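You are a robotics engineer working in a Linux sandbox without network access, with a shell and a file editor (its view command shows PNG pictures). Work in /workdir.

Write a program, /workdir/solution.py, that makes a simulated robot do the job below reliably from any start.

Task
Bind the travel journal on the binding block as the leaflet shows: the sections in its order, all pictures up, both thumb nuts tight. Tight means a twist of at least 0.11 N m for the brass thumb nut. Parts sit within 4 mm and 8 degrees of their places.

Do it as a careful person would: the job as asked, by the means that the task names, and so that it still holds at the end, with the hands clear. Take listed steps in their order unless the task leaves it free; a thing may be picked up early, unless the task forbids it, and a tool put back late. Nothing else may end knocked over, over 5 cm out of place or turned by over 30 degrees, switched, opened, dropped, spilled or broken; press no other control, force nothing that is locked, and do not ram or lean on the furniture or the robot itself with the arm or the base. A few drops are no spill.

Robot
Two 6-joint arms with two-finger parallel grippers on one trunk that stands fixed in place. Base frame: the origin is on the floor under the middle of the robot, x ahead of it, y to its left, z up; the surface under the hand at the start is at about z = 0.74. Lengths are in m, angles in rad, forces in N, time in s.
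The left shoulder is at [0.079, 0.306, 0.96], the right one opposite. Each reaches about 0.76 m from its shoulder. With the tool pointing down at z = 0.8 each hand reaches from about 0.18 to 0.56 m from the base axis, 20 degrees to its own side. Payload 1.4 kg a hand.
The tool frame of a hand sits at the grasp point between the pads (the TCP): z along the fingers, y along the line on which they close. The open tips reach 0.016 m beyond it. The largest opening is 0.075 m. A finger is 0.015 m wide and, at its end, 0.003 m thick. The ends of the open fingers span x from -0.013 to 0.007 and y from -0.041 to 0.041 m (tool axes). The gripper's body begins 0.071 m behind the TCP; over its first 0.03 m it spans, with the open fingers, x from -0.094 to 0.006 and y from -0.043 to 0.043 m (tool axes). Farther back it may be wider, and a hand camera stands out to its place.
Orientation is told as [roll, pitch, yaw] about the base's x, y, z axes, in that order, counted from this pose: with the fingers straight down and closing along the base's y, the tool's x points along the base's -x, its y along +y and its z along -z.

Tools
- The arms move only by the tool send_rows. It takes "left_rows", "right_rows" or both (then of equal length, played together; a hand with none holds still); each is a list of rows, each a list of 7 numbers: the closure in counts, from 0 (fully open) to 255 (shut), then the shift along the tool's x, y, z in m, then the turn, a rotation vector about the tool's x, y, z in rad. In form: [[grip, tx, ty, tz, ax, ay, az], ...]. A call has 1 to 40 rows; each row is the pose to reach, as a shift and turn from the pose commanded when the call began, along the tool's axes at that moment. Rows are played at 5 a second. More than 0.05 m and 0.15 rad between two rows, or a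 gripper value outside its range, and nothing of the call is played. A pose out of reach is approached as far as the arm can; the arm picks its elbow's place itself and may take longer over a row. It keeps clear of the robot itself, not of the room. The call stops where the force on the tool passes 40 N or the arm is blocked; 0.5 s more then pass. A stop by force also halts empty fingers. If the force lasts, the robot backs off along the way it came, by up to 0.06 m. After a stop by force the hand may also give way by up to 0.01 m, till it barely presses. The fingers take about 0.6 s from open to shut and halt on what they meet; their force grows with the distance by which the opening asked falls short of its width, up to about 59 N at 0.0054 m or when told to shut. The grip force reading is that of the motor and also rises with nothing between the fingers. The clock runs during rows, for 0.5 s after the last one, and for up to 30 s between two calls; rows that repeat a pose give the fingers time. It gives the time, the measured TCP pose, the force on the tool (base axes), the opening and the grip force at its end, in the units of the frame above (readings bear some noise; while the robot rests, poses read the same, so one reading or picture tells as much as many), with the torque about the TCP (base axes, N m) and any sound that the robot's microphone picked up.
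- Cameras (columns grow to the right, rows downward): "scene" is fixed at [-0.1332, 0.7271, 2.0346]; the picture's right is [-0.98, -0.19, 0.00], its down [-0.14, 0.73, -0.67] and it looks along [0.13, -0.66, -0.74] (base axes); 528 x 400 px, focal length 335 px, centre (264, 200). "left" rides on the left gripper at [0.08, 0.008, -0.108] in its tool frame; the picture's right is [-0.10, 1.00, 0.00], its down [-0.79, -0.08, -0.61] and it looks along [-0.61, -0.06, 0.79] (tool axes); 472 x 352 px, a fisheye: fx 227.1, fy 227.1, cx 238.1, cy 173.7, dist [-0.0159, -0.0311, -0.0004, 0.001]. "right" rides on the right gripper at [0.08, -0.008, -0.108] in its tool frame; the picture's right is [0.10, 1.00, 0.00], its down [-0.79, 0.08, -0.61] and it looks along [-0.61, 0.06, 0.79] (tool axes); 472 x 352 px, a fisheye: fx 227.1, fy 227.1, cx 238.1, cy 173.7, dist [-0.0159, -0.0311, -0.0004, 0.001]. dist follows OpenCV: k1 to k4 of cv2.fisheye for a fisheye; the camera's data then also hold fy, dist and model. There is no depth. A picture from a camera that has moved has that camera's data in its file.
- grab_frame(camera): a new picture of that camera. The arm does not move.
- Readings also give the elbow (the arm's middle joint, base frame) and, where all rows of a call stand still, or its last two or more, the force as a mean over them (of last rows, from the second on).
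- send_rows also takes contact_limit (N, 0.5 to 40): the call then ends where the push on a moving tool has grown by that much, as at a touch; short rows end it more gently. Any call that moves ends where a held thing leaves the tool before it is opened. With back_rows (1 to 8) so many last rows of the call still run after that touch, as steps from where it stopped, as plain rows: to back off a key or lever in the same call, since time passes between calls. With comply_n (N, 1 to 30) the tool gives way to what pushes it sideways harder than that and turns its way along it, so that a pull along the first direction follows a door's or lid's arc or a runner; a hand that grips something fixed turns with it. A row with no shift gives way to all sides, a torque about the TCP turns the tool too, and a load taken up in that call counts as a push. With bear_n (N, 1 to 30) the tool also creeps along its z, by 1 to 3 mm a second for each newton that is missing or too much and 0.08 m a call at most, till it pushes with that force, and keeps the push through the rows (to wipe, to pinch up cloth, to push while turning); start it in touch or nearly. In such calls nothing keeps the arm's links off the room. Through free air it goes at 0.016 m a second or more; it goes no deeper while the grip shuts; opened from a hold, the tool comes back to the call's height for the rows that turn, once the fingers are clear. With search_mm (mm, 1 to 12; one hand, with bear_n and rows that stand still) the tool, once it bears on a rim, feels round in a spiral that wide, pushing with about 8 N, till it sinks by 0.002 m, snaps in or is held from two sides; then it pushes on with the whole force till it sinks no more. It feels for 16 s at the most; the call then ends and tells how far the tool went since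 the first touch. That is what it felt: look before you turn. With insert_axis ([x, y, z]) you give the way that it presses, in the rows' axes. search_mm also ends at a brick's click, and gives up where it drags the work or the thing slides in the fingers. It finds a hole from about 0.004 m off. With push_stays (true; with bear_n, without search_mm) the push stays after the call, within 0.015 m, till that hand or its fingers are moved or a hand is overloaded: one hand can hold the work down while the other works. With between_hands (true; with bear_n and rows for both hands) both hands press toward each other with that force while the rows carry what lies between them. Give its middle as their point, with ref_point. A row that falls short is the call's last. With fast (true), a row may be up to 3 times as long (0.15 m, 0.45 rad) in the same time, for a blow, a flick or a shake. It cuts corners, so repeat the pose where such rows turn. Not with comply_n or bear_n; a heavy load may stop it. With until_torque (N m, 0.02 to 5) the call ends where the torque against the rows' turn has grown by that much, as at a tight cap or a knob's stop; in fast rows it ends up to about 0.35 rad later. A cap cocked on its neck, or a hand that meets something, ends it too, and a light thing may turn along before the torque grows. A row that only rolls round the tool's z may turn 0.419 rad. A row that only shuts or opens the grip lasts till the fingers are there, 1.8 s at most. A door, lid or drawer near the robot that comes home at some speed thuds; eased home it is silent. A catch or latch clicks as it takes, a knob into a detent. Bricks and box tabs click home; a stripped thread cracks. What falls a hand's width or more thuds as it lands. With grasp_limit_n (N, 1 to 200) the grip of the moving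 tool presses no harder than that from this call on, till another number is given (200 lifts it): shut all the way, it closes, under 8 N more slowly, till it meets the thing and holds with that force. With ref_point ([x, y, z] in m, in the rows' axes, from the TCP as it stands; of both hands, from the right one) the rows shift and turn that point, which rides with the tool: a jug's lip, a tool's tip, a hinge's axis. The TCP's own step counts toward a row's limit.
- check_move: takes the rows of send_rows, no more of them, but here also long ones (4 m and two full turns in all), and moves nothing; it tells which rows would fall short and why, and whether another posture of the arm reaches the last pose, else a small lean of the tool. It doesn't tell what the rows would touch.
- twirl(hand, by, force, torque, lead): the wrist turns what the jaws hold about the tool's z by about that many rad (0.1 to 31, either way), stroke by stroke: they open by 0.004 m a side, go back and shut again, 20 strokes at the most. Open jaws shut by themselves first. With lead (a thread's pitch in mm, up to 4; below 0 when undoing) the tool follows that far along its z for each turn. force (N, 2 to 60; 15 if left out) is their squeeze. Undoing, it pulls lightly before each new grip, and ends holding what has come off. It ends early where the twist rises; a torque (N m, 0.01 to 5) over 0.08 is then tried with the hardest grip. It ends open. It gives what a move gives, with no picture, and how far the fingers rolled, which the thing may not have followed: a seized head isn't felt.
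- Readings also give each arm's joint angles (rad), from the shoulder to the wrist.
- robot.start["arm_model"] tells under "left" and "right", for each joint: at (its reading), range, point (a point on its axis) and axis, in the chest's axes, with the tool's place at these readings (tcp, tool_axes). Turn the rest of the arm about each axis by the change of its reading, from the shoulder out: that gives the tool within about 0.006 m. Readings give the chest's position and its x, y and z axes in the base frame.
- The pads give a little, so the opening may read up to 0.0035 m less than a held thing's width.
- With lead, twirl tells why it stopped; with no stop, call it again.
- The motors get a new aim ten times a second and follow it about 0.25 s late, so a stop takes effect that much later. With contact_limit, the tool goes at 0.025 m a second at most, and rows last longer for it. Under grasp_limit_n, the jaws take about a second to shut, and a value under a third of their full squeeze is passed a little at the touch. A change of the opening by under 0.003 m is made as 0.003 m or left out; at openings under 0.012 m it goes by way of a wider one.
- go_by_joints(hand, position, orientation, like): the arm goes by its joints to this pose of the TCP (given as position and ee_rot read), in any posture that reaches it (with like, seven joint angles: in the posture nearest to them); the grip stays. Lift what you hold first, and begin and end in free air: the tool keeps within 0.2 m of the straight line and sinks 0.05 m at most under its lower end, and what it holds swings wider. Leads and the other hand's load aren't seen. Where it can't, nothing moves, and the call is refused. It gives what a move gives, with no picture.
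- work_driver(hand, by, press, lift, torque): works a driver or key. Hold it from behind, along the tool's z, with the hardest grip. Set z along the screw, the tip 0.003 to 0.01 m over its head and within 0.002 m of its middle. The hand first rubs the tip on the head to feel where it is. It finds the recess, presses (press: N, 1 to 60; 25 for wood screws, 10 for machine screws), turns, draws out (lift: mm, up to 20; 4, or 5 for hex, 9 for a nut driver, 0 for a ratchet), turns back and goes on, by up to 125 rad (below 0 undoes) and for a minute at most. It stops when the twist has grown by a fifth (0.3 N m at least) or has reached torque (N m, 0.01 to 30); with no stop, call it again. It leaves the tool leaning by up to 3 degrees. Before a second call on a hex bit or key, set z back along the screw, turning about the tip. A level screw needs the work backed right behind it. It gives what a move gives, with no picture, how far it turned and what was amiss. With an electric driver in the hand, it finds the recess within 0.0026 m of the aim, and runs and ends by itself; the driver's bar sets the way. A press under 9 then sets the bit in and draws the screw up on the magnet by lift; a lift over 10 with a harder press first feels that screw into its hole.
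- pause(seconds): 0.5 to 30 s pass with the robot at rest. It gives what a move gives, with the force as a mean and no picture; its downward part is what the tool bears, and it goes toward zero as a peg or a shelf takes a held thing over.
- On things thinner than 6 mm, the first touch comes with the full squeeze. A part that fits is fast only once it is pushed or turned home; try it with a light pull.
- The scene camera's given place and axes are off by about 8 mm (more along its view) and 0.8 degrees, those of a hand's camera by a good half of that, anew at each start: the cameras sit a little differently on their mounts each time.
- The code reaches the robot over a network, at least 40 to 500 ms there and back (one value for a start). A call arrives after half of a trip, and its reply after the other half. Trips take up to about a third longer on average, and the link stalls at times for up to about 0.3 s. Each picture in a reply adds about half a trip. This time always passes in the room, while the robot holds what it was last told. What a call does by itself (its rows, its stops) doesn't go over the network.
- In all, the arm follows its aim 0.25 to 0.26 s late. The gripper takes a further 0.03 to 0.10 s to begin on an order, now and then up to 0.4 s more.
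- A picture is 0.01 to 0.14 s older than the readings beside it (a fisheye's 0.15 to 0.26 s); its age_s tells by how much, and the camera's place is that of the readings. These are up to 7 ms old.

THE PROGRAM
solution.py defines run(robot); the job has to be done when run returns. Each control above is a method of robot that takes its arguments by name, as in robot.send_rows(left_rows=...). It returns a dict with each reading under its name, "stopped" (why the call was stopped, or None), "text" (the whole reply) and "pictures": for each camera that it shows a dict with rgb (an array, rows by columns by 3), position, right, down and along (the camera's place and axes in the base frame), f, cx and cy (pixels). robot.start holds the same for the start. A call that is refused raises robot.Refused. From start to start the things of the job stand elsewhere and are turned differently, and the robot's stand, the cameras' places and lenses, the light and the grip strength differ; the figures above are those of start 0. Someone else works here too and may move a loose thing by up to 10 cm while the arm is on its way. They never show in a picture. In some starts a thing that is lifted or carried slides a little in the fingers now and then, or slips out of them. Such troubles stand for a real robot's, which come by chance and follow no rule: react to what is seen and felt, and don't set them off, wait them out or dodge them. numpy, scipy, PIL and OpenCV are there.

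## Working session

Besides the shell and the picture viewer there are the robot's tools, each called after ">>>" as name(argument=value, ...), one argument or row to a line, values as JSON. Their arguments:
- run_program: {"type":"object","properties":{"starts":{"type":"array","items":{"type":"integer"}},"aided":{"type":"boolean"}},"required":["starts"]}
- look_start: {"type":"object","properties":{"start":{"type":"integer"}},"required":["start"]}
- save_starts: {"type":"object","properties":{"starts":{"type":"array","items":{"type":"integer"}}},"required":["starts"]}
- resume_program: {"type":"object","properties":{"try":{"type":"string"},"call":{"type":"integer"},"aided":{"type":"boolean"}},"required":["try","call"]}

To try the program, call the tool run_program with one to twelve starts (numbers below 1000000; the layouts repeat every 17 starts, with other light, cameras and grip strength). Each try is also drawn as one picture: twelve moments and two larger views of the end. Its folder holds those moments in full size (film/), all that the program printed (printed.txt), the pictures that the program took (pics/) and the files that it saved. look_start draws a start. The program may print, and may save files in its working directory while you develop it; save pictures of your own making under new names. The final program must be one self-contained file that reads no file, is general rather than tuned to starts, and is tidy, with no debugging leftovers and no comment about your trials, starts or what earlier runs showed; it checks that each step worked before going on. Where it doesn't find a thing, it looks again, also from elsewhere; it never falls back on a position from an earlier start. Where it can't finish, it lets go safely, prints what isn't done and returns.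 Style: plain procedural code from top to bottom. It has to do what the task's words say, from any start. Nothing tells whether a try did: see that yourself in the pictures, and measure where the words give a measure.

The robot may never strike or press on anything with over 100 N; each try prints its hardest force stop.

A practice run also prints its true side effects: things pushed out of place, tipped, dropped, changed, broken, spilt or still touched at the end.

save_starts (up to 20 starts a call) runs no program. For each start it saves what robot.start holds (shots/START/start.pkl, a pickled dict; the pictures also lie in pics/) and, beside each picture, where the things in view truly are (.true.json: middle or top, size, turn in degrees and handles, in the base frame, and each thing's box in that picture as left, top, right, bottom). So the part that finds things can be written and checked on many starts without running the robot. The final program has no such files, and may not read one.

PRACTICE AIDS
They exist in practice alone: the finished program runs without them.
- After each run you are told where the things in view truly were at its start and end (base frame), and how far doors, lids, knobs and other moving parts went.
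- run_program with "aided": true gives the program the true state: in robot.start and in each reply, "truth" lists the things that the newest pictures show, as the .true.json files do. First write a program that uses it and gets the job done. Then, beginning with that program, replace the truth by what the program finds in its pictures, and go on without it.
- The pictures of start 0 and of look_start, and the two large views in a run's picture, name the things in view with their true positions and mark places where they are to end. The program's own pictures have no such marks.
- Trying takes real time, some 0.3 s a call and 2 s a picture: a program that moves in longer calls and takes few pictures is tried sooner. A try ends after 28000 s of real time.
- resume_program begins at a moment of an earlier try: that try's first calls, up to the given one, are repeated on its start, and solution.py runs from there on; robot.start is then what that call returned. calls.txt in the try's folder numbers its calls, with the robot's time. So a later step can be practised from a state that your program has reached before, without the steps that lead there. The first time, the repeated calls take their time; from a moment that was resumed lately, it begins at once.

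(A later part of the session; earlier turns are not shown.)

```bash
cd /workdir; ls runs/044_start120 | tr '\n' ' '; echo; grep "!!\|SOUND" runs/044_*/trace.txt | cut -c1-170; awk '/checkpoint 13/{f=1} f' runs/044_start120/trace.txt | grep -v "see block" | cut -c1-130 | head -130
```

```text
calls.txt ck_0.pkl ck_1.pkl ck_10.pkl ck_11.pkl ck_12.pkl ck_13.pkl ck_14.pkl ck_15.pkl ck_16.pkl ck_2.pkl ck_3.pkl ck_4.pkl ck_5.pkl ck_6.pkl ck_7.pkl ck_8.pkl ck_9.pkl film film.png pics printed.txt solution.py trace.txt 
runs/044_start115/trace.txt: 199    523   !! pick: the right arm was stopped: stopped in row 7 (right hand): the held thing left the tool; the commanded pose is now the m
runs/044_start116/trace.txt: 491   1110  !! swing: the left arm was stopped: stopped in row 25 (left hand): the held thing left the tool; the commanded pose is now the me
runs/044_start120/trace.txt: 419    930  !! put_washer: the second washer has tipped in the fingers
runs/044_start120/trace.txt: 472   1056   !! feel_nut: the right arm was stopped: stopped in row 9 (right hand): the held thing left the tool; the commanded pose is now t
runs/044_start120/trace.txt: 902   2029  !! tighten: the first nut does not get tight
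runs/044_start120/trace.txt:1527   3281  !! tighten: the first nut does not get tight
runs/044_start120/trace.txt:2155   4537  !! tighten: the first nut does not get tight
runs/044_start120/trace.txt:2783   5793  !! tighten: the first nut does not get tight
runs/044_start121/trace.txt: 214    579  !! lay_plate: the teal sticks on the posts
runs/044_start121/trace.txt: 579   1534  !! put_nut: the second nut is not on its post
runs/044_start121/trace.txt: 613   1616  !! put_nut: the second nut is not on its post
runs/044_start123/trace.txt: 286    644  !! lay_plate: the left arm was stopped: stopped in row 10 (left hand): the held thing left the tool; the commanded pose is now th
runs/044_start130/trace.txt:  96    256  !! set_bar: the left arm was stopped: stopped in row 18 (left hand): the held thing left the tool; the commanded pose is now the 
runs/044_start130/trace.txt: 193    518   !! put_down: the right arm was stopped: stopped in row 20 (right hand): the held thing left the tool; the commanded pose is now 
runs/044_start130/trace.txt: 366    918   !! slide: the right arm was stopped: a pose was out of reach
 457   1019 ## checkpoint 13
 457   1019 put_nut first nut [-73.  18.   0.]
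 457   1019  inspect_small first nut
 460   1027   fit_small  -> fit s0.97 v1.00 m0.97 <429.8 -414.6 746.7 y0.2 l0.0>
 462   1034   fit_small  -> fit s0.95 v1.00 m0.95 <429.5 -415.8 746.9 y0.3 l0.0>
 462   1034   inspect_small -> True
 462   1034  plan_move  -> R c1.0 p[0. 0. 0.] t-10 r0 y-75
 462   1034  pick first nut R c1.0 p[0. 0. 0.] t-10 r0 y-75
 464   1042   fit_small  -> fit s0.95 v1.00 m0.95 <428.4 -414.6 746.9 y-0.7 l0.0>
 464   1042   see first nut -> <428.4 -414.6 746.9 y-0.7 l0.0>
 465   1045   feel_floor  -> <428.4 -414.6 747.0 y-0.7 l0.0>
 466   1048   settle  -> 0.5833
 467   1050   shut -> 14.8
 469   1052   see_held  -> 0.001928
 469   1052   pick -> True
 469   1052  feel_nut R .
 470   1054   [STOPPED send_rows: stopped in row 9 (right hand): the held thing left the tool; the commanded pose is now the measu
 472   1056   !! feel_nut: the right arm was stopped: stopped in row 9 (right hand): the held thing left the tool; the commanded p
 472   1056 free_hands 
 474   1059 put_nut first nut [-73.  18.   0.]
 476   1063  fit_small  -> fit s0.21 v1.00 m0.05 <440.6 93.2 826.5 y-90.0 l0.0>
 478   1066  fit_small  -> fit s0.26 v1.00 m0.09 <439.4 95.7 826.5 y-90.1 l0.0>
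 478   1066  inspect_small first nut
 480   1071   fit_small  -> fit s0.00 v1.00 m0.00 <431.6 -414.2 754.0 y-0.9 l0.0>
 482   1077   fit_small  -> fit s0.89 v1.00 m0.89 <462.8 -421.4 747.5 y-0.4 l0.0>
 482   1077   inspect_small -> True
 482   1077  plan_move  -> R c1.0 p[0. 0. 0.] t-10 r0 y-105
 482   1077  pick first nut R c1.0 p[0. 0. 0.] t-10 r0 y-105
 484   1086   fit_small  -> fit s0.87 v1.00 m0.87 <464.4 -420.5 746.8 y-0.1 l0.0>
 484   1086   see first nut -> <464.4 -420.5 746.8 y-0.1 l0.0>
 485   1089   feel_floor  -> <464.3 -420.7 746.4 y-0.1 l0.0>
 486   1092   settle  -> 0.8683
 487   1094   shut -> 14.8
 489   1096   see_held  -> 0.0003206
 489   1096   pick -> True
 489   1096  feel_nut R .
 493   1110   too_high  -> 0.001023
 493   1110   see_held  -> 0.0002362
 495   1115  see_held  -> 8.516e-05
 495   1115  fit_outline  -> fit s1.00 v0.36 m0.00 <420.7 20.9 771.5 y-90.1 l1.7>
 495   1115  fit_outline  -> fit s1.00 v0.36 m0.00 <420.2 20.5 771.0 y-90.3 l0.4>
 495   1115  fit_outline  -> fit s0.81 v1.00 m0.00 <420.4 93.1 767.0 y-90.5 l0.0>
 495   1115  look_at_block  -> (,<420.0 20.1 770.7 y-90.2 l0.0>)
 497   1119  settle  -> 0.2831
 498   1121  too_high  -> -0.008286
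 498   1121  too_high  -> -0.008286
 501   1125  fit_small  -> fit s0.82 v1.00 m0.82 <438.0 94.3 825.6 y-90.8 l0.0>
 501   1125 ## checkpoint 14
 501   1125 put_nut second nut [-73. -18.   0.]
 501   1125  inspect_small second nut
 503   1131   fit_small  -> fit s0.54 v1.00 m0.48 <515.3 -372.2 748.2 y-89.8 l90.0>
 506   1139   fit_small  -> fit s0.82 v1.00 m0.67 <515.1 -371.9 746.5 y175.2 l90.0>
 506   1139   inspect_small -> True
 506   1139  plan_move  -> R c2.4 p[0. 0. 0.] t-30 r-0 y180 via<336.0 72.0 752.6 y90.0 l8.6>
 506   1139  pick second nut R c2.4 p[0. 0. 0.] t-30 r-0 y180 via<336.0 72.0 752.6 y90.0 l8.6>
 508   1150   fit_small  -> fit s0.86 v1.00 m0.19 <514.9 -371.1 747.7 y-90.0 l90.0>
 508   1150   see second nut -> <514.9 -371.1 747.7 y-90.0 l90.0>
 509   1153   feel_floor  -> <514.9 -371.1 746.7 y-90.0 l90.0>
 511   1157   settle  -> 0.67
 512   1159   shut -> 15.2
 514   1161   see_held  -> 0.0009093
 514   1161   pick -> True
 514   1161  put_down 
 517   1174   see_held  -> 0.03535
 520   1182  inspect_small second nut
 523   1194   fit_small  -> fit s0.00 v1.00 m0.00 <334.6 72.2 746.5 y-90.0 l0.0>
 525   1201   fit_small  -> fit s0.97 v1.00 m0.97 <334.9 106.9 746.9 y-0.6 l0.0>
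 525   1201   inspect_small -> True
 525   1201  plan_move  -> L c0.0 p[0. 0. 0.] t0 r0 y60
 525   1201  pick second nut L c0.0 p[0. 0. 0.] t0 r0 y60
 527   1207   fit_small  -> fit s0.95 v1.00 m0.95 <335.9 106.7 747.2 y-0.5 l0.0>
 527   1207   see second nut -> <335.9 106.7 747.2 y-0.5 l0.0>
 528   1211   feel_floor  -> <336.2 107.2 746.3 y-0.5 l0.0>
 529   1214   settle  -> 0.5727
 530   1216   shut -> 15.2
 532   1218   see_held  -> 0.0003629
 532   1218   pick -> True
 532   1218  feel_nut L .
 535   1225   too_high  -> -0.001594
 535   1225   see_held  -> 0.0003321
 537   1229  see_held  -> 0.0003238
 537   1229  fit_outline  -> fit s0.89 v0.28 m0.00 <420.1 19.8 769.7 y-90.1 l0.4>
 537   1229  fit_outline  -> fit s0.89 v0.28 m0.00 <420.1 19.8 769.4 y-90.1 l0.0>
 537   1229  fit_outline  -> fit s0.44 v1.00 m0.00 <419.5 94.0 765.5 y-89.7 l0.1>
 537   1229  look_at_block  -> (,<420.1 19.8 769.4 y-90.1 l0.0>)
 539   1233  settle  -> 0.3166
 540   1236  too_high  -> -0.005179
 540   1236  too_high  -> -0.005179
 543   1240  fit_small  -> fit s0.89 v1.00 m0.89 <402.5 92.7 829.5 y-90.4 l0.0>
 543   1240 ## checkpoint 15
 543   1240 square_stack 
 543   1240  find_block 
 546   1246   fit_outline  -> fit s0.97 v0.49 m0.00 <420.2 18.6 770.8 y-90.0 l0.6>
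 546   1246   fit_outline  -> fit s0.97 v0.49 m0.00 <420.1 18.7 771.0 y-90.0 l0.1>
 546   1246  plan_move  -> L c0.3 p[-35.   0.  12.] t12 r0 y-0
 548   1250  fit_outline  -> fit s1.00 v0.34 m0.00 <418.7 21.2 770.1 y-90.3 l0.1>
 548   1250  fit_outline  -> fit s1.00 v0.34 m0.00 <418.8 21.2 770.2 y-90.3 l0.0>
 548   1250  settle  -> 0.4685
 553   1261  settle  -> 0.8601
 554   1263  shut -> 55.8
 556   1267 ## checkpoint 16
 556   1267 tighten first nut
 556   1267  find_block 
 558   1271   fit_outline  -> fit s0.99 v0.52 m0.00 <419.7 20.0 771.4 y-90.0 l0.6>
 558   1271   fit_outline  -> fit s0.99 v0.52 m0.00 <419.6 20.0 771.5 y-90.0 l0.1>
 558   1271  plan_strokes  -> L t0 -2.54..1.54
 560   1277  fit_small  -> fit s0.79 v1.00 m0.79 <437.5 90.5 826.0 y-90.0 l0.0>
 562   1280  fit_outline  -> fit s0.76 v1.00 m0.00 <437.7 89.2 826.0 y-34.9 l0.0>
 563   1281  settle  -> 0.7513
 564   1283  shut -> 15.2
 564   1283  grip_nut  -> [437.7  89.2 826. ]
 566   1292  swing  -> 0.03
 569   1303  swing  -> -0.04
 570   1303  fit_outline  -> fit s0.89 v1.00 m0.00 <437.2 87.1 825.4 y-37.3 l0.0>
 572   1306  settle  -> 0.7566
 573   1308  shut -> 14.8
 573   1308  grip_nut  -> [437.2  87.1 825.4]
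 575   1317  swing  -> 0.01
 578   1328  swing  -> -0.02
 579   1328  fit_outline  -> fit s0.73 v0.87 m0.00 <437.7 88.1 824.7 y-31.7 l0.0>
 581   1330  settle  -> 0.3965
 582   1332  shut -> 15.2
 582   1332  grip_nut  -> [437.7  88.1 824.7]
 584   1342  swing  -> 0.02
 587   1352  swing  -> -0.03
 588   1352  fit_outline  -> fit s0.73 v0.87 m0.00 <438.4 88.7 824.0 y16.3 l0.0>
 590   1355  settle  -> 1.436
 591   1356  shut -> 14.8
 591   1356  grip_nut  -> [438.4  88.7 824.1]
 593   1366  swing  -> 0.01
```

```bash
cd /workdir && cat src/80_screwing.py && cat src/90_run.py
```

```text
# ---------------------------------------------------------------- screwing the nuts down

THREAD_PITCH, NUT_GAP = 0.001, 0.026
LIGHT_GRIP, FIRM_GRIP = 15, 55
SEATED_TWIST, FIRM_TWIST, TIGHT_TWIST = 0.105, 0.17, 0.24  # as read, with the joints' friction in them


def round_nut(middle, yaw, tilt):
    """The tool pose with the fingertips on both sides of a nut."""
    return grasp(middle, yaw, tilt, 0, 2 * NUT_RADIUS, lowest=middle[2] - 0.0038).T


def plan_strokes(job, name):
    """The arm, tilt and range of yaws for the longest stroke round a nut."""
    middle, options = job.things[name].T[:3, 3], []
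    boxes = obstacles(job, [name] + WASHERS)
    for arm in job.arms.values():
        yaws = bearing(arm, middle)[0] + np.arange(-2.4, 2.41, 0.06)
        for tilt in np.radians((0, 7, 14, 21, 28, 35)):
            poses = np.array([round_nut(middle - 0.004 * UP, yaw, tilt) for yaw in yaws])
            joints, room = room_at(arm, poses, NUT_GAP)
            room_above = room_at(arm, shifted(poses, 0.028 * UP), NUT_GAP)[1]
            able = (room > 0.03) & (room_above > -0.04) & (joints[:, 2] > JOINT_LOW[2] + 0.3)
            able &= [fits and hand_fits(boxes, T, NUT_GAP, 0.001) for fits, T in zip(able, poses)]
            ends = np.flatnonzero(np.diff(np.r_[0, able, 0])).reshape(-1, 2)
            options += [Record(arm=arm, tilt=tilt, low=yaws[a], high=yaws[b - 1]) for a, b in ends]
    plan = max(options, key=lambda option: option.high - option.low - 2 * option.tilt, default=None)
    if plan is None or plan.high - plan.low < 0.7:
        raise RuntimeError("no hand can turn the %s" % name)
    return plan


def swing(job, plan, middle, start, end, rest=1):
    """Turns the hand round the nut. Returns the twist against a clockwise turn that is felt at the end.

    The wrist lags behind the arm's other joints, so the hand goes slowly where the wrist has much to do.
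    """
    arm, yaws = plan.arm, np.linspace(start, end, 25)
    joints = joints_at(arm, np.array([round_nut(middle, yaw, plan.tilt) for yaw in yaws]))
    lagging = np.c_[joints[1:, :3], joints[:-1, 3:]]
    strays = np.linalg.norm((forward(arm.hand, joints[1:]) - forward(arm.hand, lagging))[:, :3, 3], axis=1)
    rows = np.r_[0, np.cumsum(np.maximum(strays / 0.007, abs(yaws[1] - yaws[0]) / 0.14))]
    path = [joints_at(arm, round_nut(middle, yaw, plan.tilt))
            for yaw in np.interp(eased(rows[-1], 1) * rows[-1], rows, yaws)]
    follow(job, arm, path, rest)
    return arm.twist


def grip_nut(job, plan, name, middle, yaw, force):
    """Centres the open fingers on the nut by sight and shuts them. Returns the nut's middle."""
    arm = plan.arm
    spread = (0.003, 0.003, 0.0003, 0.003, 0.003, 1)
    fit = fit_outline(look(job, arm), pose(middle), nut_outline, spread, (6, 4, 2.5, 2))
    if fit.support > 0.5:
        middle = np.r_[fit.T[:2, 3], middle[2]]
    settle(job, arm, round_nut(middle, yaw, plan.tilt), PAD_POINT, (0.001, 0.001, 0.03, 0.1), 2)
    set_grip(job, arm, 0, force, 6)
    if not grips(arm, 2 * NUT_RADIUS):
        raise RuntimeError("the fingers missed the %s" % name)
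    return middle


def is_tight(twists):
    """Whether the twists that were felt, one a step, show a tight nut; a single reading may mislead."""
    return sum(twist > TIGHT_TWIST for twist in twists) >= 2 or sum(twist > FIRM_TWIST for twist in twists) >= 8


def tighten(job, name):
    """Runs a nut down with a light grip, which slips once it is seated, and tightens it with a firm one."""
    find_block(job)
    plan, thing = plan_strokes(job, name), job.things[name]
    arm, middle = plan.arm, thing.T[:3, 3].copy()
    seated_z = BLOCK_Z + stack_height(job) + WASHER_HEIGHT + NUT_HEIGHT / 2 - 0.0007
    arm.gap = NUT_GAP
    travel(job, arm, shifted(round_nut(middle, plan.high, plan.tilt), UP * 0.02))
    fit = fit_small(look(job, arm), thing.T, "nut", STANDING * (1, 1, 0.2, 1, 1, 1))
    if fit.support < 0.5:
        raise RuntimeError("the %s is not to be seen on its post" % name)
    middle[:2] = fit.T[:2, 3]
    move(job, arm, *(shifted(round_nut(middle, plan.high, plan.tilt), UP * z) for z in (0.014, 0)), speed=0.03)
    seated, turned, twists = False, 0.0, []
    while not is_tight(twists):
        if turned > 11 * 2 * np.pi:
            raise RuntimeError("the %s does not get tight" % name)
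        seated = seated or middle[2] <= seated_z + 0.0001
        middle = grip_nut(job, plan, name, middle, plan.high, FIRM_GRIP if seated else LIGHT_GRIP)
        yaw = plan.high
        if seated:
            while not is_tight(twists) and yaw > plan.low + 0.07:
                step = min(0.07 if yaw == plan.high or twists[-1] > SEATED_TWIST else 0.14, yaw - plan.low)
                twists.append(swing(job, plan, middle, yaw, yaw - step, rest=2))
                yaw -= step
        else:
            seated, yaw = swing(job, plan, middle, yaw, plan.low) > SEATED_TWIST, plan.low
        set_grip(job, arm, NUT_GAP, rows=3)
        turned += plan.high - yaw
        middle[2] = max(middle[2] - THREAD_PITCH * (plan.high - yaw) / (2 * np.pi), seated_z)
        note_on_block(job, name, pose(np.r_[thing.on_block[:2, 3], middle[2] - BLOCK_Z]))
        if not is_tight(twists):
            swing(job, plan, middle, yaw, plan.high)
    note_on_block(job, name, pose(np.r_[thing.on_block[:2, 3], seated_z - BLOCK_Z]))
    job.twists[name] = sorted(twists)[-2]
    lift(job, arm, 0.025)


# ---------------------------------------------------------------- the job

def binding_steps(job):
    """The leaflet's steps: what each brings about, its routine and the routine's arguments."""
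    return ([("the post bar in its pocket", set_bar)]
            + [("the %s %s laid on" % (name, "section" if name in SECTION_PAINTS else "cover"), lay_plate, name)
               for name in ["back"] + job.order + ["front"]]
            + [("the %s on" % name, put_washer, name, hole) for name, hole in zip(WASHERS, HOLES)]
            + [("the %s on" % name, put_nut, name, hole) for name, hole in zip(NUTS, HOLES)]
            + [("the stack evened up", square_stack)]
            + [("the %s tight" % name, tighten, name) for name in 2 * NUTS]
            + [("the stack straight on the block", straighten_stack)])


def clear_away(job):
    free_hands(job)
    for arm in job.arms.values():
        park(job, arm)


def run(robot):
    job = new_job(robot)
    steps = [("the whole binding",)]
    try:
        persist(job, survey)
        steps = binding_steps(job)
        while steps:
            persist(job, *steps[0][1:])
            steps.pop(0)
        print("The journal is bound. The nuts took %.2f and %.2f N m, as read."
              % tuple(job.twists[name] for name in NUTS))
    except RuntimeError as error:
        print("Stopped, as %s. Not done: %s." % (error, "; ".join(step[0] for step in steps)))
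    try:
        persist(job, clear_away)
    except RuntimeError as error:
        print("The hands are not clear, as %s." % error)
```

```bash
cd /workdir && ls runs/044_start120 | head -40 && wc -l runs/044_start120/trace.txt && grep -n "^ *6[0-9][0-9] \|^6[0-9][0-9]" runs/044_start120/trace.txt | head -5; sed -n 1,5p runs/044_start120/trace.txt
```

```text
calls.txt
ck_0.pkl
ck_1.pkl
ck_10.pkl
ck_11.pkl
ck_12.pkl
ck_13.pkl
ck_14.pkl
ck_15.pkl
ck_16.pkl
ck_2.pkl
ck_3.pkl
ck_4.pkl
ck_5.pkl
ck_6.pkl
ck_7.pkl
ck_8.pkl
ck_9.pkl
film
film.png
pics
printed.txt
solution.py
trace.txt
2916 runs/044_start120/trace.txt
592: 601   1389  swing  -> 0.01
593: 604   1400  swing  -> -0.02
594: 605   1400  fit_outline  -> fit s0.55 v0.87 m0.00 <438.4 90.3 822.8 y85.6 l0.0>
595: 606   1401  settle  -> 0.5635
596: 607   1403  shut -> 15.2
   0      0 survey 
  38     99 ## checkpoint 0
  38     99 set_bar 
  38     99  inspect_bar bar
  38     99   inspect_small bar
```

```bash
cd /workdir && sed -n 545,900p runs/044_start120/trace.txt | grep -v "settle" | cut -c1-110 | awk '{printf "%s | ", $0; if (NR%2==0) print ""}' | sed 's/  */ /g' | head -150
```

```text
 543 1240 find_block | 546 1246 fit_outline -> fit s0.97 v0.49 m0.00 <420.2 18.6 770.8 y-90.0 l0.6> | 
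 546 1246 fit_outline -> fit s0.97 v0.49 m0.00 <420.1 18.7 771.0 y-90.0 l0.1> | 546 1246 see block 0.12 -> <420.1 18.7 771.0 y-90.0 l0.0> | 
 546 1246 plan_move -> L c0.3 p[-35. 0. 12.] t12 r0 y-0 | 548 1250 fit_outline -> fit s1.00 v0.34 m0.00 <418.7 21.2 770.1 y-90.3 l0.1> | 
 548 1250 fit_outline -> fit s1.00 v0.34 m0.00 <418.8 21.2 770.2 y-90.3 l0.0> | 548 1250 see block 0.12 -> <418.8 21.2 770.2 y-90.3 l0.0> | 
 554 1263 shut -> 55.8 | 556 1267 ## checkpoint 16 | 
 556 1267 tighten first nut | 556 1267 find_block | 
 558 1271 fit_outline -> fit s0.99 v0.52 m0.00 <419.7 20.0 771.4 y-90.0 l0.6> | 558 1271 fit_outline -> fit s0.99 v0.52 m0.00 <419.6 20.0 771.5 y-90.0 l0.1> | 
 558 1271 see block 0.12 -> <419.6 20.0 771.5 y-90.0 l0.0> | 558 1271 plan_strokes -> L t0 -2.54..1.54 | 
 560 1277 fit_small -> fit s0.79 v1.00 m0.79 <437.5 90.5 826.0 y-90.0 l0.0> | 562 1280 fit_outline -> fit s0.76 v1.00 m0.00 <437.7 89.2 826.0 y-34.9 l0.0> | 
 564 1283 shut -> 15.2 | 564 1283 grip_nut -> [437.7 89.2 826. ] | 
 566 1292 swing -> 0.03 | 569 1303 swing -> -0.04 | 
 570 1303 fit_outline -> fit s0.89 v1.00 m0.00 <437.2 87.1 825.4 y-37.3 l0.0> | 573 1308 shut -> 14.8 | 
 573 1308 grip_nut -> [437.2 87.1 825.4] | 575 1317 swing -> 0.01 | 
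 578 1328 swing -> -0.02 | 579 1328 fit_outline -> fit s0.73 v0.87 m0.00 <437.7 88.1 824.7 y-31.7 l0.0> | 
 582 1332 shut -> 15.2 | 582 1332 grip_nut -> [437.7 88.1 824.7] | 
 584 1342 swing -> 0.02 | 587 1352 swing -> -0.03 | 
 588 1352 fit_outline -> fit s0.73 v0.87 m0.00 <438.4 88.7 824.0 y16.3 l0.0> | 591 1356 shut -> 14.8 | 
 591 1356 grip_nut -> [438.4 88.7 824.1] | 593 1366 swing -> 0.01 | 
 596 1376 swing -> -0.02 | 597 1376 fit_outline -> fit s0.72 v0.95 m0.00 <438.2 88.9 823.4 y-4.4 l0.0> | 
 599 1380 shut -> 15.2 | 599 1380 grip_nut -> [438.2 88.9 823.4] | 
 601 1389 swing -> 0.01 | 604 1400 swing -> -0.02 | 
 605 1400 fit_outline -> fit s0.55 v0.87 m0.00 <438.4 90.3 822.8 y85.6 l0.0> | 607 1403 shut -> 15.2 | 
 607 1403 grip_nut -> [438.4 90.3 822.8] | 609 1412 swing -> -0.01 | 
 612 1423 swing -> 0 | 613 1423 fit_outline -> fit s0.79 v1.00 m0.00 <437.4 90.1 822.1 y-61.0 l0.0> | 
 615 1426 shut -> 14.8 | 615 1426 grip_nut -> [437.4 90.1 822.1] | 
 617 1435 swing -> 0.04 | 620 1446 swing -> 0.01 | 
 621 1446 fit_outline -> fit s0.53 v0.95 m0.00 <437.9 90.6 821.4 y-9.5 l0.0> | 623 1449 shut -> 15.2 | 
 623 1449 grip_nut -> [437.9 90.6 821.5] | 625 1458 swing -> 0.03 | 
 628 1469 swing -> -0.02 | 629 1469 fit_outline -> fit s0.73 v0.87 m0.00 <438.5 90.2 820.8 y18.1 l0.0> | 
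 632 1473 shut -> 14.8 | 632 1473 grip_nut -> [438.5 90.2 820.8] | 
 634 1482 swing -> 0.01 | 637 1493 swing -> -0.02 | 
 638 1493 fit_outline -> fit s0.89 v1.00 m0.00 <438.0 91.2 820.2 y25.9 l0.0> | 640 1496 shut -> 15.2 | 
 640 1496 grip_nut -> [438. 91.2 820.2] | 642 1505 swing -> 0.04 | 
 645 1516 swing -> -0.06 | 646 1516 fit_outline -> fit s0.63 v1.00 m0.00 <438.3 91.2 819.9 y24.6 l0.0> | 
 649 1520 shut -> 14.4 | 649 1520 grip_nut -> [438.3 91.2 819.8] | 
 650 1522 swing -> 0.01 | 651 1524 swing -> 0.01 | 
 652 1526 swing -> 0.04 | 653 1528 swing -> 0.03 | 
 654 1530 swing -> 0.03 | 655 1532 swing -> 0.04 | 
 656 1534 swing -> 0 | 657 1536 swing -> 0.03 | 
 658 1538 swing -> 0.01 | 659 1540 swing -> 0.01 | 
 660 1542 swing -> -0.01 | 661 1544 swing -> 0.02 | 
 662 1545 swing -> 0.03 | 663 1547 swing -> 0.01 | 
 664 1549 swing -> -0.01 | 665 1551 swing -> 0.02 | 
 666 1553 swing -> -0.01 | 667 1555 swing -> 0.02 | 
 668 1557 swing -> 0.02 | 669 1559 swing -> 0 | 
 670 1561 swing -> 0.02 | 671 1563 swing -> 0.08 | 
 672 1565 swing -> 0.01 | 673 1567 swing -> -0.01 | 
 674 1569 swing -> 0.05 | 675 1571 swing -> 0.04 | 
 676 1573 swing -> 0.04 | 677 1575 swing -> 0.02 | 
 678 1577 swing -> 0.03 | 679 1579 swing -> -0.01 | 
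 682 1589 swing -> -0.03 | 683 1589 fit_outline -> fit s0.61 v0.87 m0.00 <438.7 91.1 819.8 y-20.2 l0.0> | 
 685 1592 shut -> 14.8 | 685 1592 grip_nut -> [438.7 91.1 819.8] | 
 686 1594 swing -> 0.03 | 687 1596 swing -> 0.01 | 
 688 1598 swing -> 0.03 | 689 1600 swing -> 0.02 | 
 690 1602 swing -> 0.01 | 691 1604 swing -> 0 | 
 692 1606 swing -> 0.01 | 693 1608 swing -> 0.01 | 
 694 1610 swing -> 0.01 | 695 1612 swing -> 0.03 | 
 696 1614 swing -> -0.04 | 697 1616 swing -> 0.02 | 
 698 1618 swing -> 0.05 | 699 1620 swing -> -0.02 | 
 700 1622 swing -> 0.02 | 701 1624 swing -> 0.02 | 
 702 1626 swing -> 0.03 | 703 1628 swing -> 0.02 | 
 704 1630 swing -> 0.04 | 705 1632 swing -> 0.02 | 
 706 1634 swing -> 0.01 | 707 1636 swing -> 0.05 | 
 708 1638 swing -> 0.04 | 709 1640 swing -> 0.04 | 
 710 1642 swing -> 0.03 | 711 1643 swing -> 0.06 | 
 712 1645 swing -> 0.03 | 713 1647 swing -> 0.02 | 
 714 1649 swing -> 0.03 | 715 1651 swing -> 0.03 | 
 718 1662 swing -> -0.02 | 719 1662 fit_outline -> fit s0.75 v0.95 m0.00 <438.4 91.4 819.8 y7.0 l0.0> | 
 722 1666 shut -> 14.4 | 722 1666 grip_nut -> [438.4 91.4 819.8] | 
 723 1668 swing -> -0.01 | 724 1670 swing -> 0.05 | 
 725 1672 swing -> 0.04 | 726 1674 swing -> 0.05 | 
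 727 1676 swing -> 0.02 | 728 1678 swing -> 0.03 | 
 729 1680 swing -> 0.01 | 730 1682 swing -> 0.05 | 
 731 1684 swing -> 0.01 | 732 1686 swing -> 0.05 | 
 733 1688 swing -> 0.02 | 734 1690 swing -> 0.01 | 
 735 1691 swing -> -0.01 | 736 1693 swing -> 0.05 | 
 737 1695 swing -> 0.01 | 738 1697 swing -> 0.03 | 
 739 1699 swing -> 0.01 | 740 1701 swing -> 0.05 | 
 741 1703 swing -> 0.04 | 742 1705 swing -> 0.07 | 
 743 1707 swing -> -0.01 | 744 1709 swing -> 0 | 
 745 1711 swing -> 0.01 | 746 1713 swing -> 0.05 | 
 747 1715 swing -> 0.01 | 748 1717 swing -> 0.04 | 
 749 1719 swing -> 0.02 | 750 1721 swing -> 0.02 | 
 751 1723 swing -> 0.04 | 752 1725 swing -> 0 | 
 755 1736 swing -> -0.01 | 756 1736 fit_outline -> fit s0.75 v0.84 m0.00 <438.2 91.6 819.8 y-12.4 l0.0> | 
 759 1740 shut -> 14.8 | 759 1740 grip_nut -> [438.2 91.6 819.8] | 
 760 1742 swing -> 0.03 | 761 1744 swing -> 0.05 | 
 762 1746 swing -> 0.02 | 763 1748 swing -> 0 | 
 764 1750 swing -> 0.01 | 765 1752 swing -> 0.03 | 
 766 1754 swing -> -0.01 | 767 1756 swing -> 0 | 
 768 1758 swing -> 0.01 | 769 1760 swing -> 0.02 | 
 770 1762 swing -> 0.02 | 771 1763 swing -> 0.02 | 
 772 1765 swing -> 0.03 | 773 1767 swing -> 0.01 | 
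 774 1769 swing -> -0.03 | 775 1771 swing -> 0.03 | 
 776 1773 swing -> 0.06 | 777 1775 swing -> 0.02 | 
 778 1777 swing -> 0.03 | 779 1779 swing -> 0.07 | 
 780 1781 swing -> -0.01 | 781 1783 swing -> 0.02 | 
 782 1785 swing -> -0.01 | 783 1787 swing -> 0.03 | 
 784 1789 swing -> 0.03 | 785 1791 swing -> -0.01 | 
 786 1793 swing -> 0.03 | 787 1795 swing -> 0.04 | 
 788 1797 swing -> 0.04 | 789 1799 swing -> 0.02 | 
 792 1809 swing -> -0.04 | 793 1809 fit_outline -> fit s0.78 v0.97 m0.00 <438.1 90.9 819.8 y-29.8 l0.0> | 
 796 1814 shut -> 14.4 | 796 1814 grip_nut -> [438.1 90.9 819.8] | 
 797 1815 swing -> 0.03 | 798 1817 swing -> -0.02 | 
 799 1819 swing -> 0 | 800 1821 swing -> 0.04 | 
 801 1823 swing -> 0.01 | 802 1825 swing -> 0 | 
 803 1827 swing -> 0.03 | 804 1829 swing -> 0.03 | 
 805 1831 swing -> 0.05 | 806 1833 swing -> 0.07 | 
 807 1835 swing -> -0.01 | 808 1837 swing -> 0.03 | 
 809 1839 swing -> 0.03 | 810 1841 swing -> 0.05 | 
 811 1843 swing -> 0.02 | 812 1845 swing -> 0.02 | 
 813 1847 swing -> 0.03 | 814 1849 swing -> 0.02 | 
 815 1851 swing -> 0.07 | 816 1853 swing -> 0.01 | 
 817 1855 swing -> 0.02 | 818 1857 swing -> -0.01 | 
 819 1859 swing -> 0.02 | 820 1861 swing -> 0.04 | 
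 821 1863 swing -> 0.03 | 822 1865 swing -> 0.08 | 
 823 1867 swing -> 0.01 | 824 1869 swing -> 0.02 | 
 825 1871 swing -> 0.04 | 826 1872 swing -> 0.02 | 
 829 1883 swing -> -0.01 | 830 1883 fit_outline -> fit s0.68 v0.97 m0.00 <438.7 91.5 819.8 y-4.8 l0.0> | 
 832 1886 shut -> 14.4 | 832 1886 grip_nut -> [438.7 91.5 819.8] | 
 833 1888 swing -> 0.02 | 834 1890 swing -> 0.04 | 
 835 1892 swing -> 0.02 | 836 1894 swing -> -0.03 | 
 837 1896 swing -> 0.05 | 838 1898 swing -> 0.01 | 
 839 1900 swing -> 0.01 | 840 1902 swing -> 0.03 | 
 841 1904 swing -> 0.05 | 842 1906 swing -> 0.06 | 
 843 1908 swing -> 0.02 | 844 1910 swing -> 0 | 
 845 1911 swing -> 0.04 | 846 1913 swing -> -0.02 | 
 847 1915 swing -> 0 | 848 1917 swing -> 0.04 | 
 849 1919 swing -> 0.03 | 850 1921 swing -> 0.02 | 
 851 1923 swing -> 0.02 | 852 1925 swing -> 0.02 | 
 853 1927 swing -> 0.02 | 854 1929 swing -> -0.01 | 
 855 1931 swing -> 0.03 | 856 1933 swing -> 0.02 | 
 857 1935 swing -> 0 | 858 1937 swing -> 0.05 | 
 859 1939 swing -> 0.03 | 860 1941 swing -> 0.03 | 
 861 1943 swing -> 0.05 | 862 1945 swing -> 0.01 | 
 865 1955 swing -> -0.05 | 866 1955 fit_outline -> fit s0.74 v1.00 m0.00 <439.3 91.6 819.8 y-12.0 l0.0> | 
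 869 1959 shut -> 14.4 | 869 1959 grip_nut -> [439.3 91.6 819.8] | 
 870 1961 swing -> 0.04 | 871 1963 swing -> 0.01 | 
 872 1965 swing -> 0.01 | 873 1967 swing -> 0.01 | 
 874 1969 swing -> 0.03 | 875 1971 swing -> 0.05 | 
 876 1973 swing -> 0.01 | 877 1975 swing -> 0.01 | 
 878 1977 swing -> 0.04 | 879 1979 swing -> 0.02 | 
 880 1981 swing -> 0.02 | 881 1983 swing -> 0 | 
 882 1985 swing -> 0.03 | 883 1987 swing -> 0.06 | 
 884 1989 swing -> 0.06 | 885 1991 swing -> 0.04 | 
 886 1993 swing -> 0.01 | 887 1995 swing -> 0.03 | 
 888 1997 swing -> 0.04 | 889 1998 swing -> 0.02 | 
 890 2000 swing -> 0.02 | 891 2002 swing -> 0.01 | 
 892 2004 swing -> 0.03 | 893 2006 swing -> 0.03 | 
 894 2008 swing -> -0.01 | 895 2010 swing -> -0.02 | 
```

```bash
cd /workdir && cat runs/044_start120/printed.txt | tail -40; sed -n 556,580p runs/044_start120/calls.txt | cut -c1-250; grep -i "crack\|click\|thud" runs/044_start120/calls.txt | head; ls runs/044_start120/film; ls runs/044_start120/pics | tail -5; cat harness.py | head -120
```

```text
556 1266.7 s send_rows
557 1270.7 s send_rows
558 1270.7 s grab_frame
559 1276.9 s send_rows
560 1277.0 s grab_frame
561 1280.0 s send_rows
562 1280.1 s grab_frame
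563 1281.3 s send_rows
564 1283.1 s send_rows
565 1289.1 s send_rows
566 1292.5 s send_rows
567 1293.7 s send_rows
568 1299.9 s send_rows
569 1303.4 s send_rows
570 1303.4 s grab_frame
571 1304.6 s send_rows
572 1305.9 s send_rows
573 1307.7 s send_rows
574 1313.7 s send_rows
575 1317.1 s send_rows
576 1318.2 s send_rows
577 1324.4 s send_rows
578 1327.8 s send_rows
579 1327.9 s grab_frame
580 1329.1 s send_rows
00_0s.png
01_109s.png
02_312s.png
03_604s.png
04_1027s.png
05_1586s.png
06_2164s.png
07_3278s.png
08_3824s.png
09_4465s.png
10_5485s.png
11_6288s.png
969_left.png
971_left.json
971_left.png
973_left.json
973_left.png

# ================================================================ development harness (not part of the final program)
import pickle, sys, time, traceback, os
np.set_printoptions(linewidth=220, suppress=True, precision=2)
RESUME = None
STOP_AFTER = None
TR = Record(file=None, depth=0, robot=None)


class Spy:
    def __init__(s, robot, n=0):
        s.r = robot; s.start = robot.start; s.Refused = robot.Refused; s.n = n; s.t = robot.start.get('time', 0)
        s.truth = robot.start.get('truth'); s.log = []; s.views = []; s.tag = ''; s.last = robot.start

    def __getattr__(s, n):
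        f = getattr(s.r, n)

        def g(**k):
            s.n += 1
            try:
                r = f(**k)
            except s.Refused as e:
                say(f'[REFUSED {n}: {e}]'); raise
            s.t = r.get('time', s.t); s.truth = r.get('truth', s.truth)
            if 'left_position' in r: s.last = r
            s.log.append((s.n, n, k, {a: b for a, b in r.items() if a not in ('pictures', 'truth')}))
            if r.get('stopped'): say(f'[STOPPED {n}: {r["stopped"]}]')
            for line in r.get('text', '').splitlines():
                if 'sound' in line.lower() or 'heard' in line.lower(): say('[SOUND ' + line + ']')
            return r
        return g


def say(text):
    TR.file.write(f'{TR.robot.n:4d} {TR.robot.t:6.0f} ' + ' ' * TR.depth + text + '\n'); TR.file.flush()


def brief(x):
    if x is None or isinstance(x, (bool, np.bool_, str, int)): return str(x)
    if isinstance(x, (float, np.floating)): return f'{x:.4g}'
    if isinstance(x, np.ndarray) and x.shape == (4, 4):
        return '<%.1f %.1f %.1f y%.1f l%.1f>' % (*(x[:3, 3] * 1e3), np.degrees(yaw_of(x)), np.degrees(np.arccos(np.clip(abs(x[2, 2]), 0, 1))))
    if isinstance(x, np.ndarray): return str(np.round(x * 1e3, 1)) if x.size < 7 else '.'
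    if isinstance(x, Record):
        d = vars(x)
        if 'robot' in d: return ''
        if 'hand' in d and 'image' not in d: return x.hand[0].upper()
        if 'grasp' in d and 'goal' in d:
            g = x.grasp; R = g.T[:3, :3]
            return f"{x.arm.hand[0].upper()} c{x.cost:.1f} p{brief(g.point)} t{np.degrees(g.tilt):.0f} r{np.degrees(np.arcsin(R[2,1])):.0f} y{np.degrees(np.arctan2(-R[0,1],R[1,1])):.0f}" + (' via' + brief(x.goal.T) if x.goal.floor else '')
        if 'support' in d: return f"fit s{x.support:.2f} v{x.seen:.2f} m{d.get('merit', 0):.2f} {brief(x.T)}"
        if 'low' in d and 'tilt' in d: return f"{x.arm.hand[0].upper()} t{np.degrees(x.tilt):.0f} {x.low:.2f}..{x.high:.2f}"
        if 'first' in d: return f"{x.arm.hand[0].upper()} {brief(x.first)} {brief(x.last)}"
        if 'contact' in d: return f"c{brief(x.contact)} d{brief(x.direction)} l{x.length:.3f}"
        return ''
    if isinstance(x, (tuple, list)): return '(' + ','.join(brief(y) for y in x) + ')' if len(x) < 5 else '.'
    return ''


def traced(name, nest, args=True, when=None):
    f = globals()[name]

    def g(*a, **k):
        caller = sys._getframe(1).f_code.co_name
        if when and caller not in when: return f(*a, **k)
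        head = name + ' ' + (' '.join(filter(None, (brief(x) for x in a))) if args else '')
        if nest: say(head); TR.depth += 1
        t0 = time.process_time()
        try:
            r = f(*a, **k)
        except RuntimeError as e:
            if not getattr(e, 'said', 0): say(f'!! {name}: {e}'); e.said = 1
            raise
        finally:
            TR.depth -= nest
        dt = time.process_time() - t0
        if not nest: say(head + ' -> ' + brief(r) + (f' ({dt:.0f}s cpu)' if dt > 3 else ''))
        elif r is not None: say(' ' + name + ' -> ' + brief(r))
        return r
    globals()[name] = g


for _n in 'survey feel_nut set_bar stand_bar_on_block lay_plate put_washer put_nut square_stack straighten_stack tighten pick put_down slide inspect_small inspect_bar inspect_plate find_block free_hands bar_is_seated plate_is_down clear_away'.split():
    if _n in globals(): traced(_n, 1, _n != 'put_down')
for _n in 'see see_held too_high rub_in feel_floor plan_slide plan_hook plan_strokes grip_nut likely_places'.split():
    if _n in globals(): traced(_n, 0, _n in ('see', 'likely_places'))
traced('plan_move', 0, False); traced('settle', 0, False); traced('swing', 0, False); traced("look_at_block", 0, False)
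traced('fit_outline', 0, False, ("block_in", "plate_is_down", 'grip_nut', 'see', 'inspect_plate'))
traced('fit_flat', 0, False, ('straighten_stack',)); traced('fit_small', 0, False, ('see', 'bar_is_seated', 'ring_is_on', 'tighten', 'inspect_small'))
_set_grip = set_grip


def set_grip(job, arm, gap, *a, **k):
    _set_grip(job, arm, gap, *a, **k)
    if gap == 0: say(f'shut -> {arm.opening * 1e3:.1f}')


DROP = {}
DROPPED = {}
_pick = pick


def pick(job, name, plan):
    ok = _pick(job, name, plan)
    DROPPED[name] = DROPPED.get(name, 0) + ok
    if ok and DROPPED[name] in DROP.get(kind_of(name), ()):
        arm, chance = plan.arm, np.random.default_rng(int(job.robot.t * 10))
        lift(job, arm, chance.uniform(0.001, 0.025))
        arm.gap = min(plan.grasp.width + 0.008, FULL_OPENING)
        try:
            move(job, arm, within_reach(arm, shifted(tool_of(arm), np.r_[chance.normal(size=2) * 0.01, 0.05])), speed=0.12)
        except RuntimeError:
            set_grip(job, arm, arm.gap, rows=4)
        say('## forced drop of ' + name)
        raise RuntimeError('forced drop')
    return ok


_look = look
```

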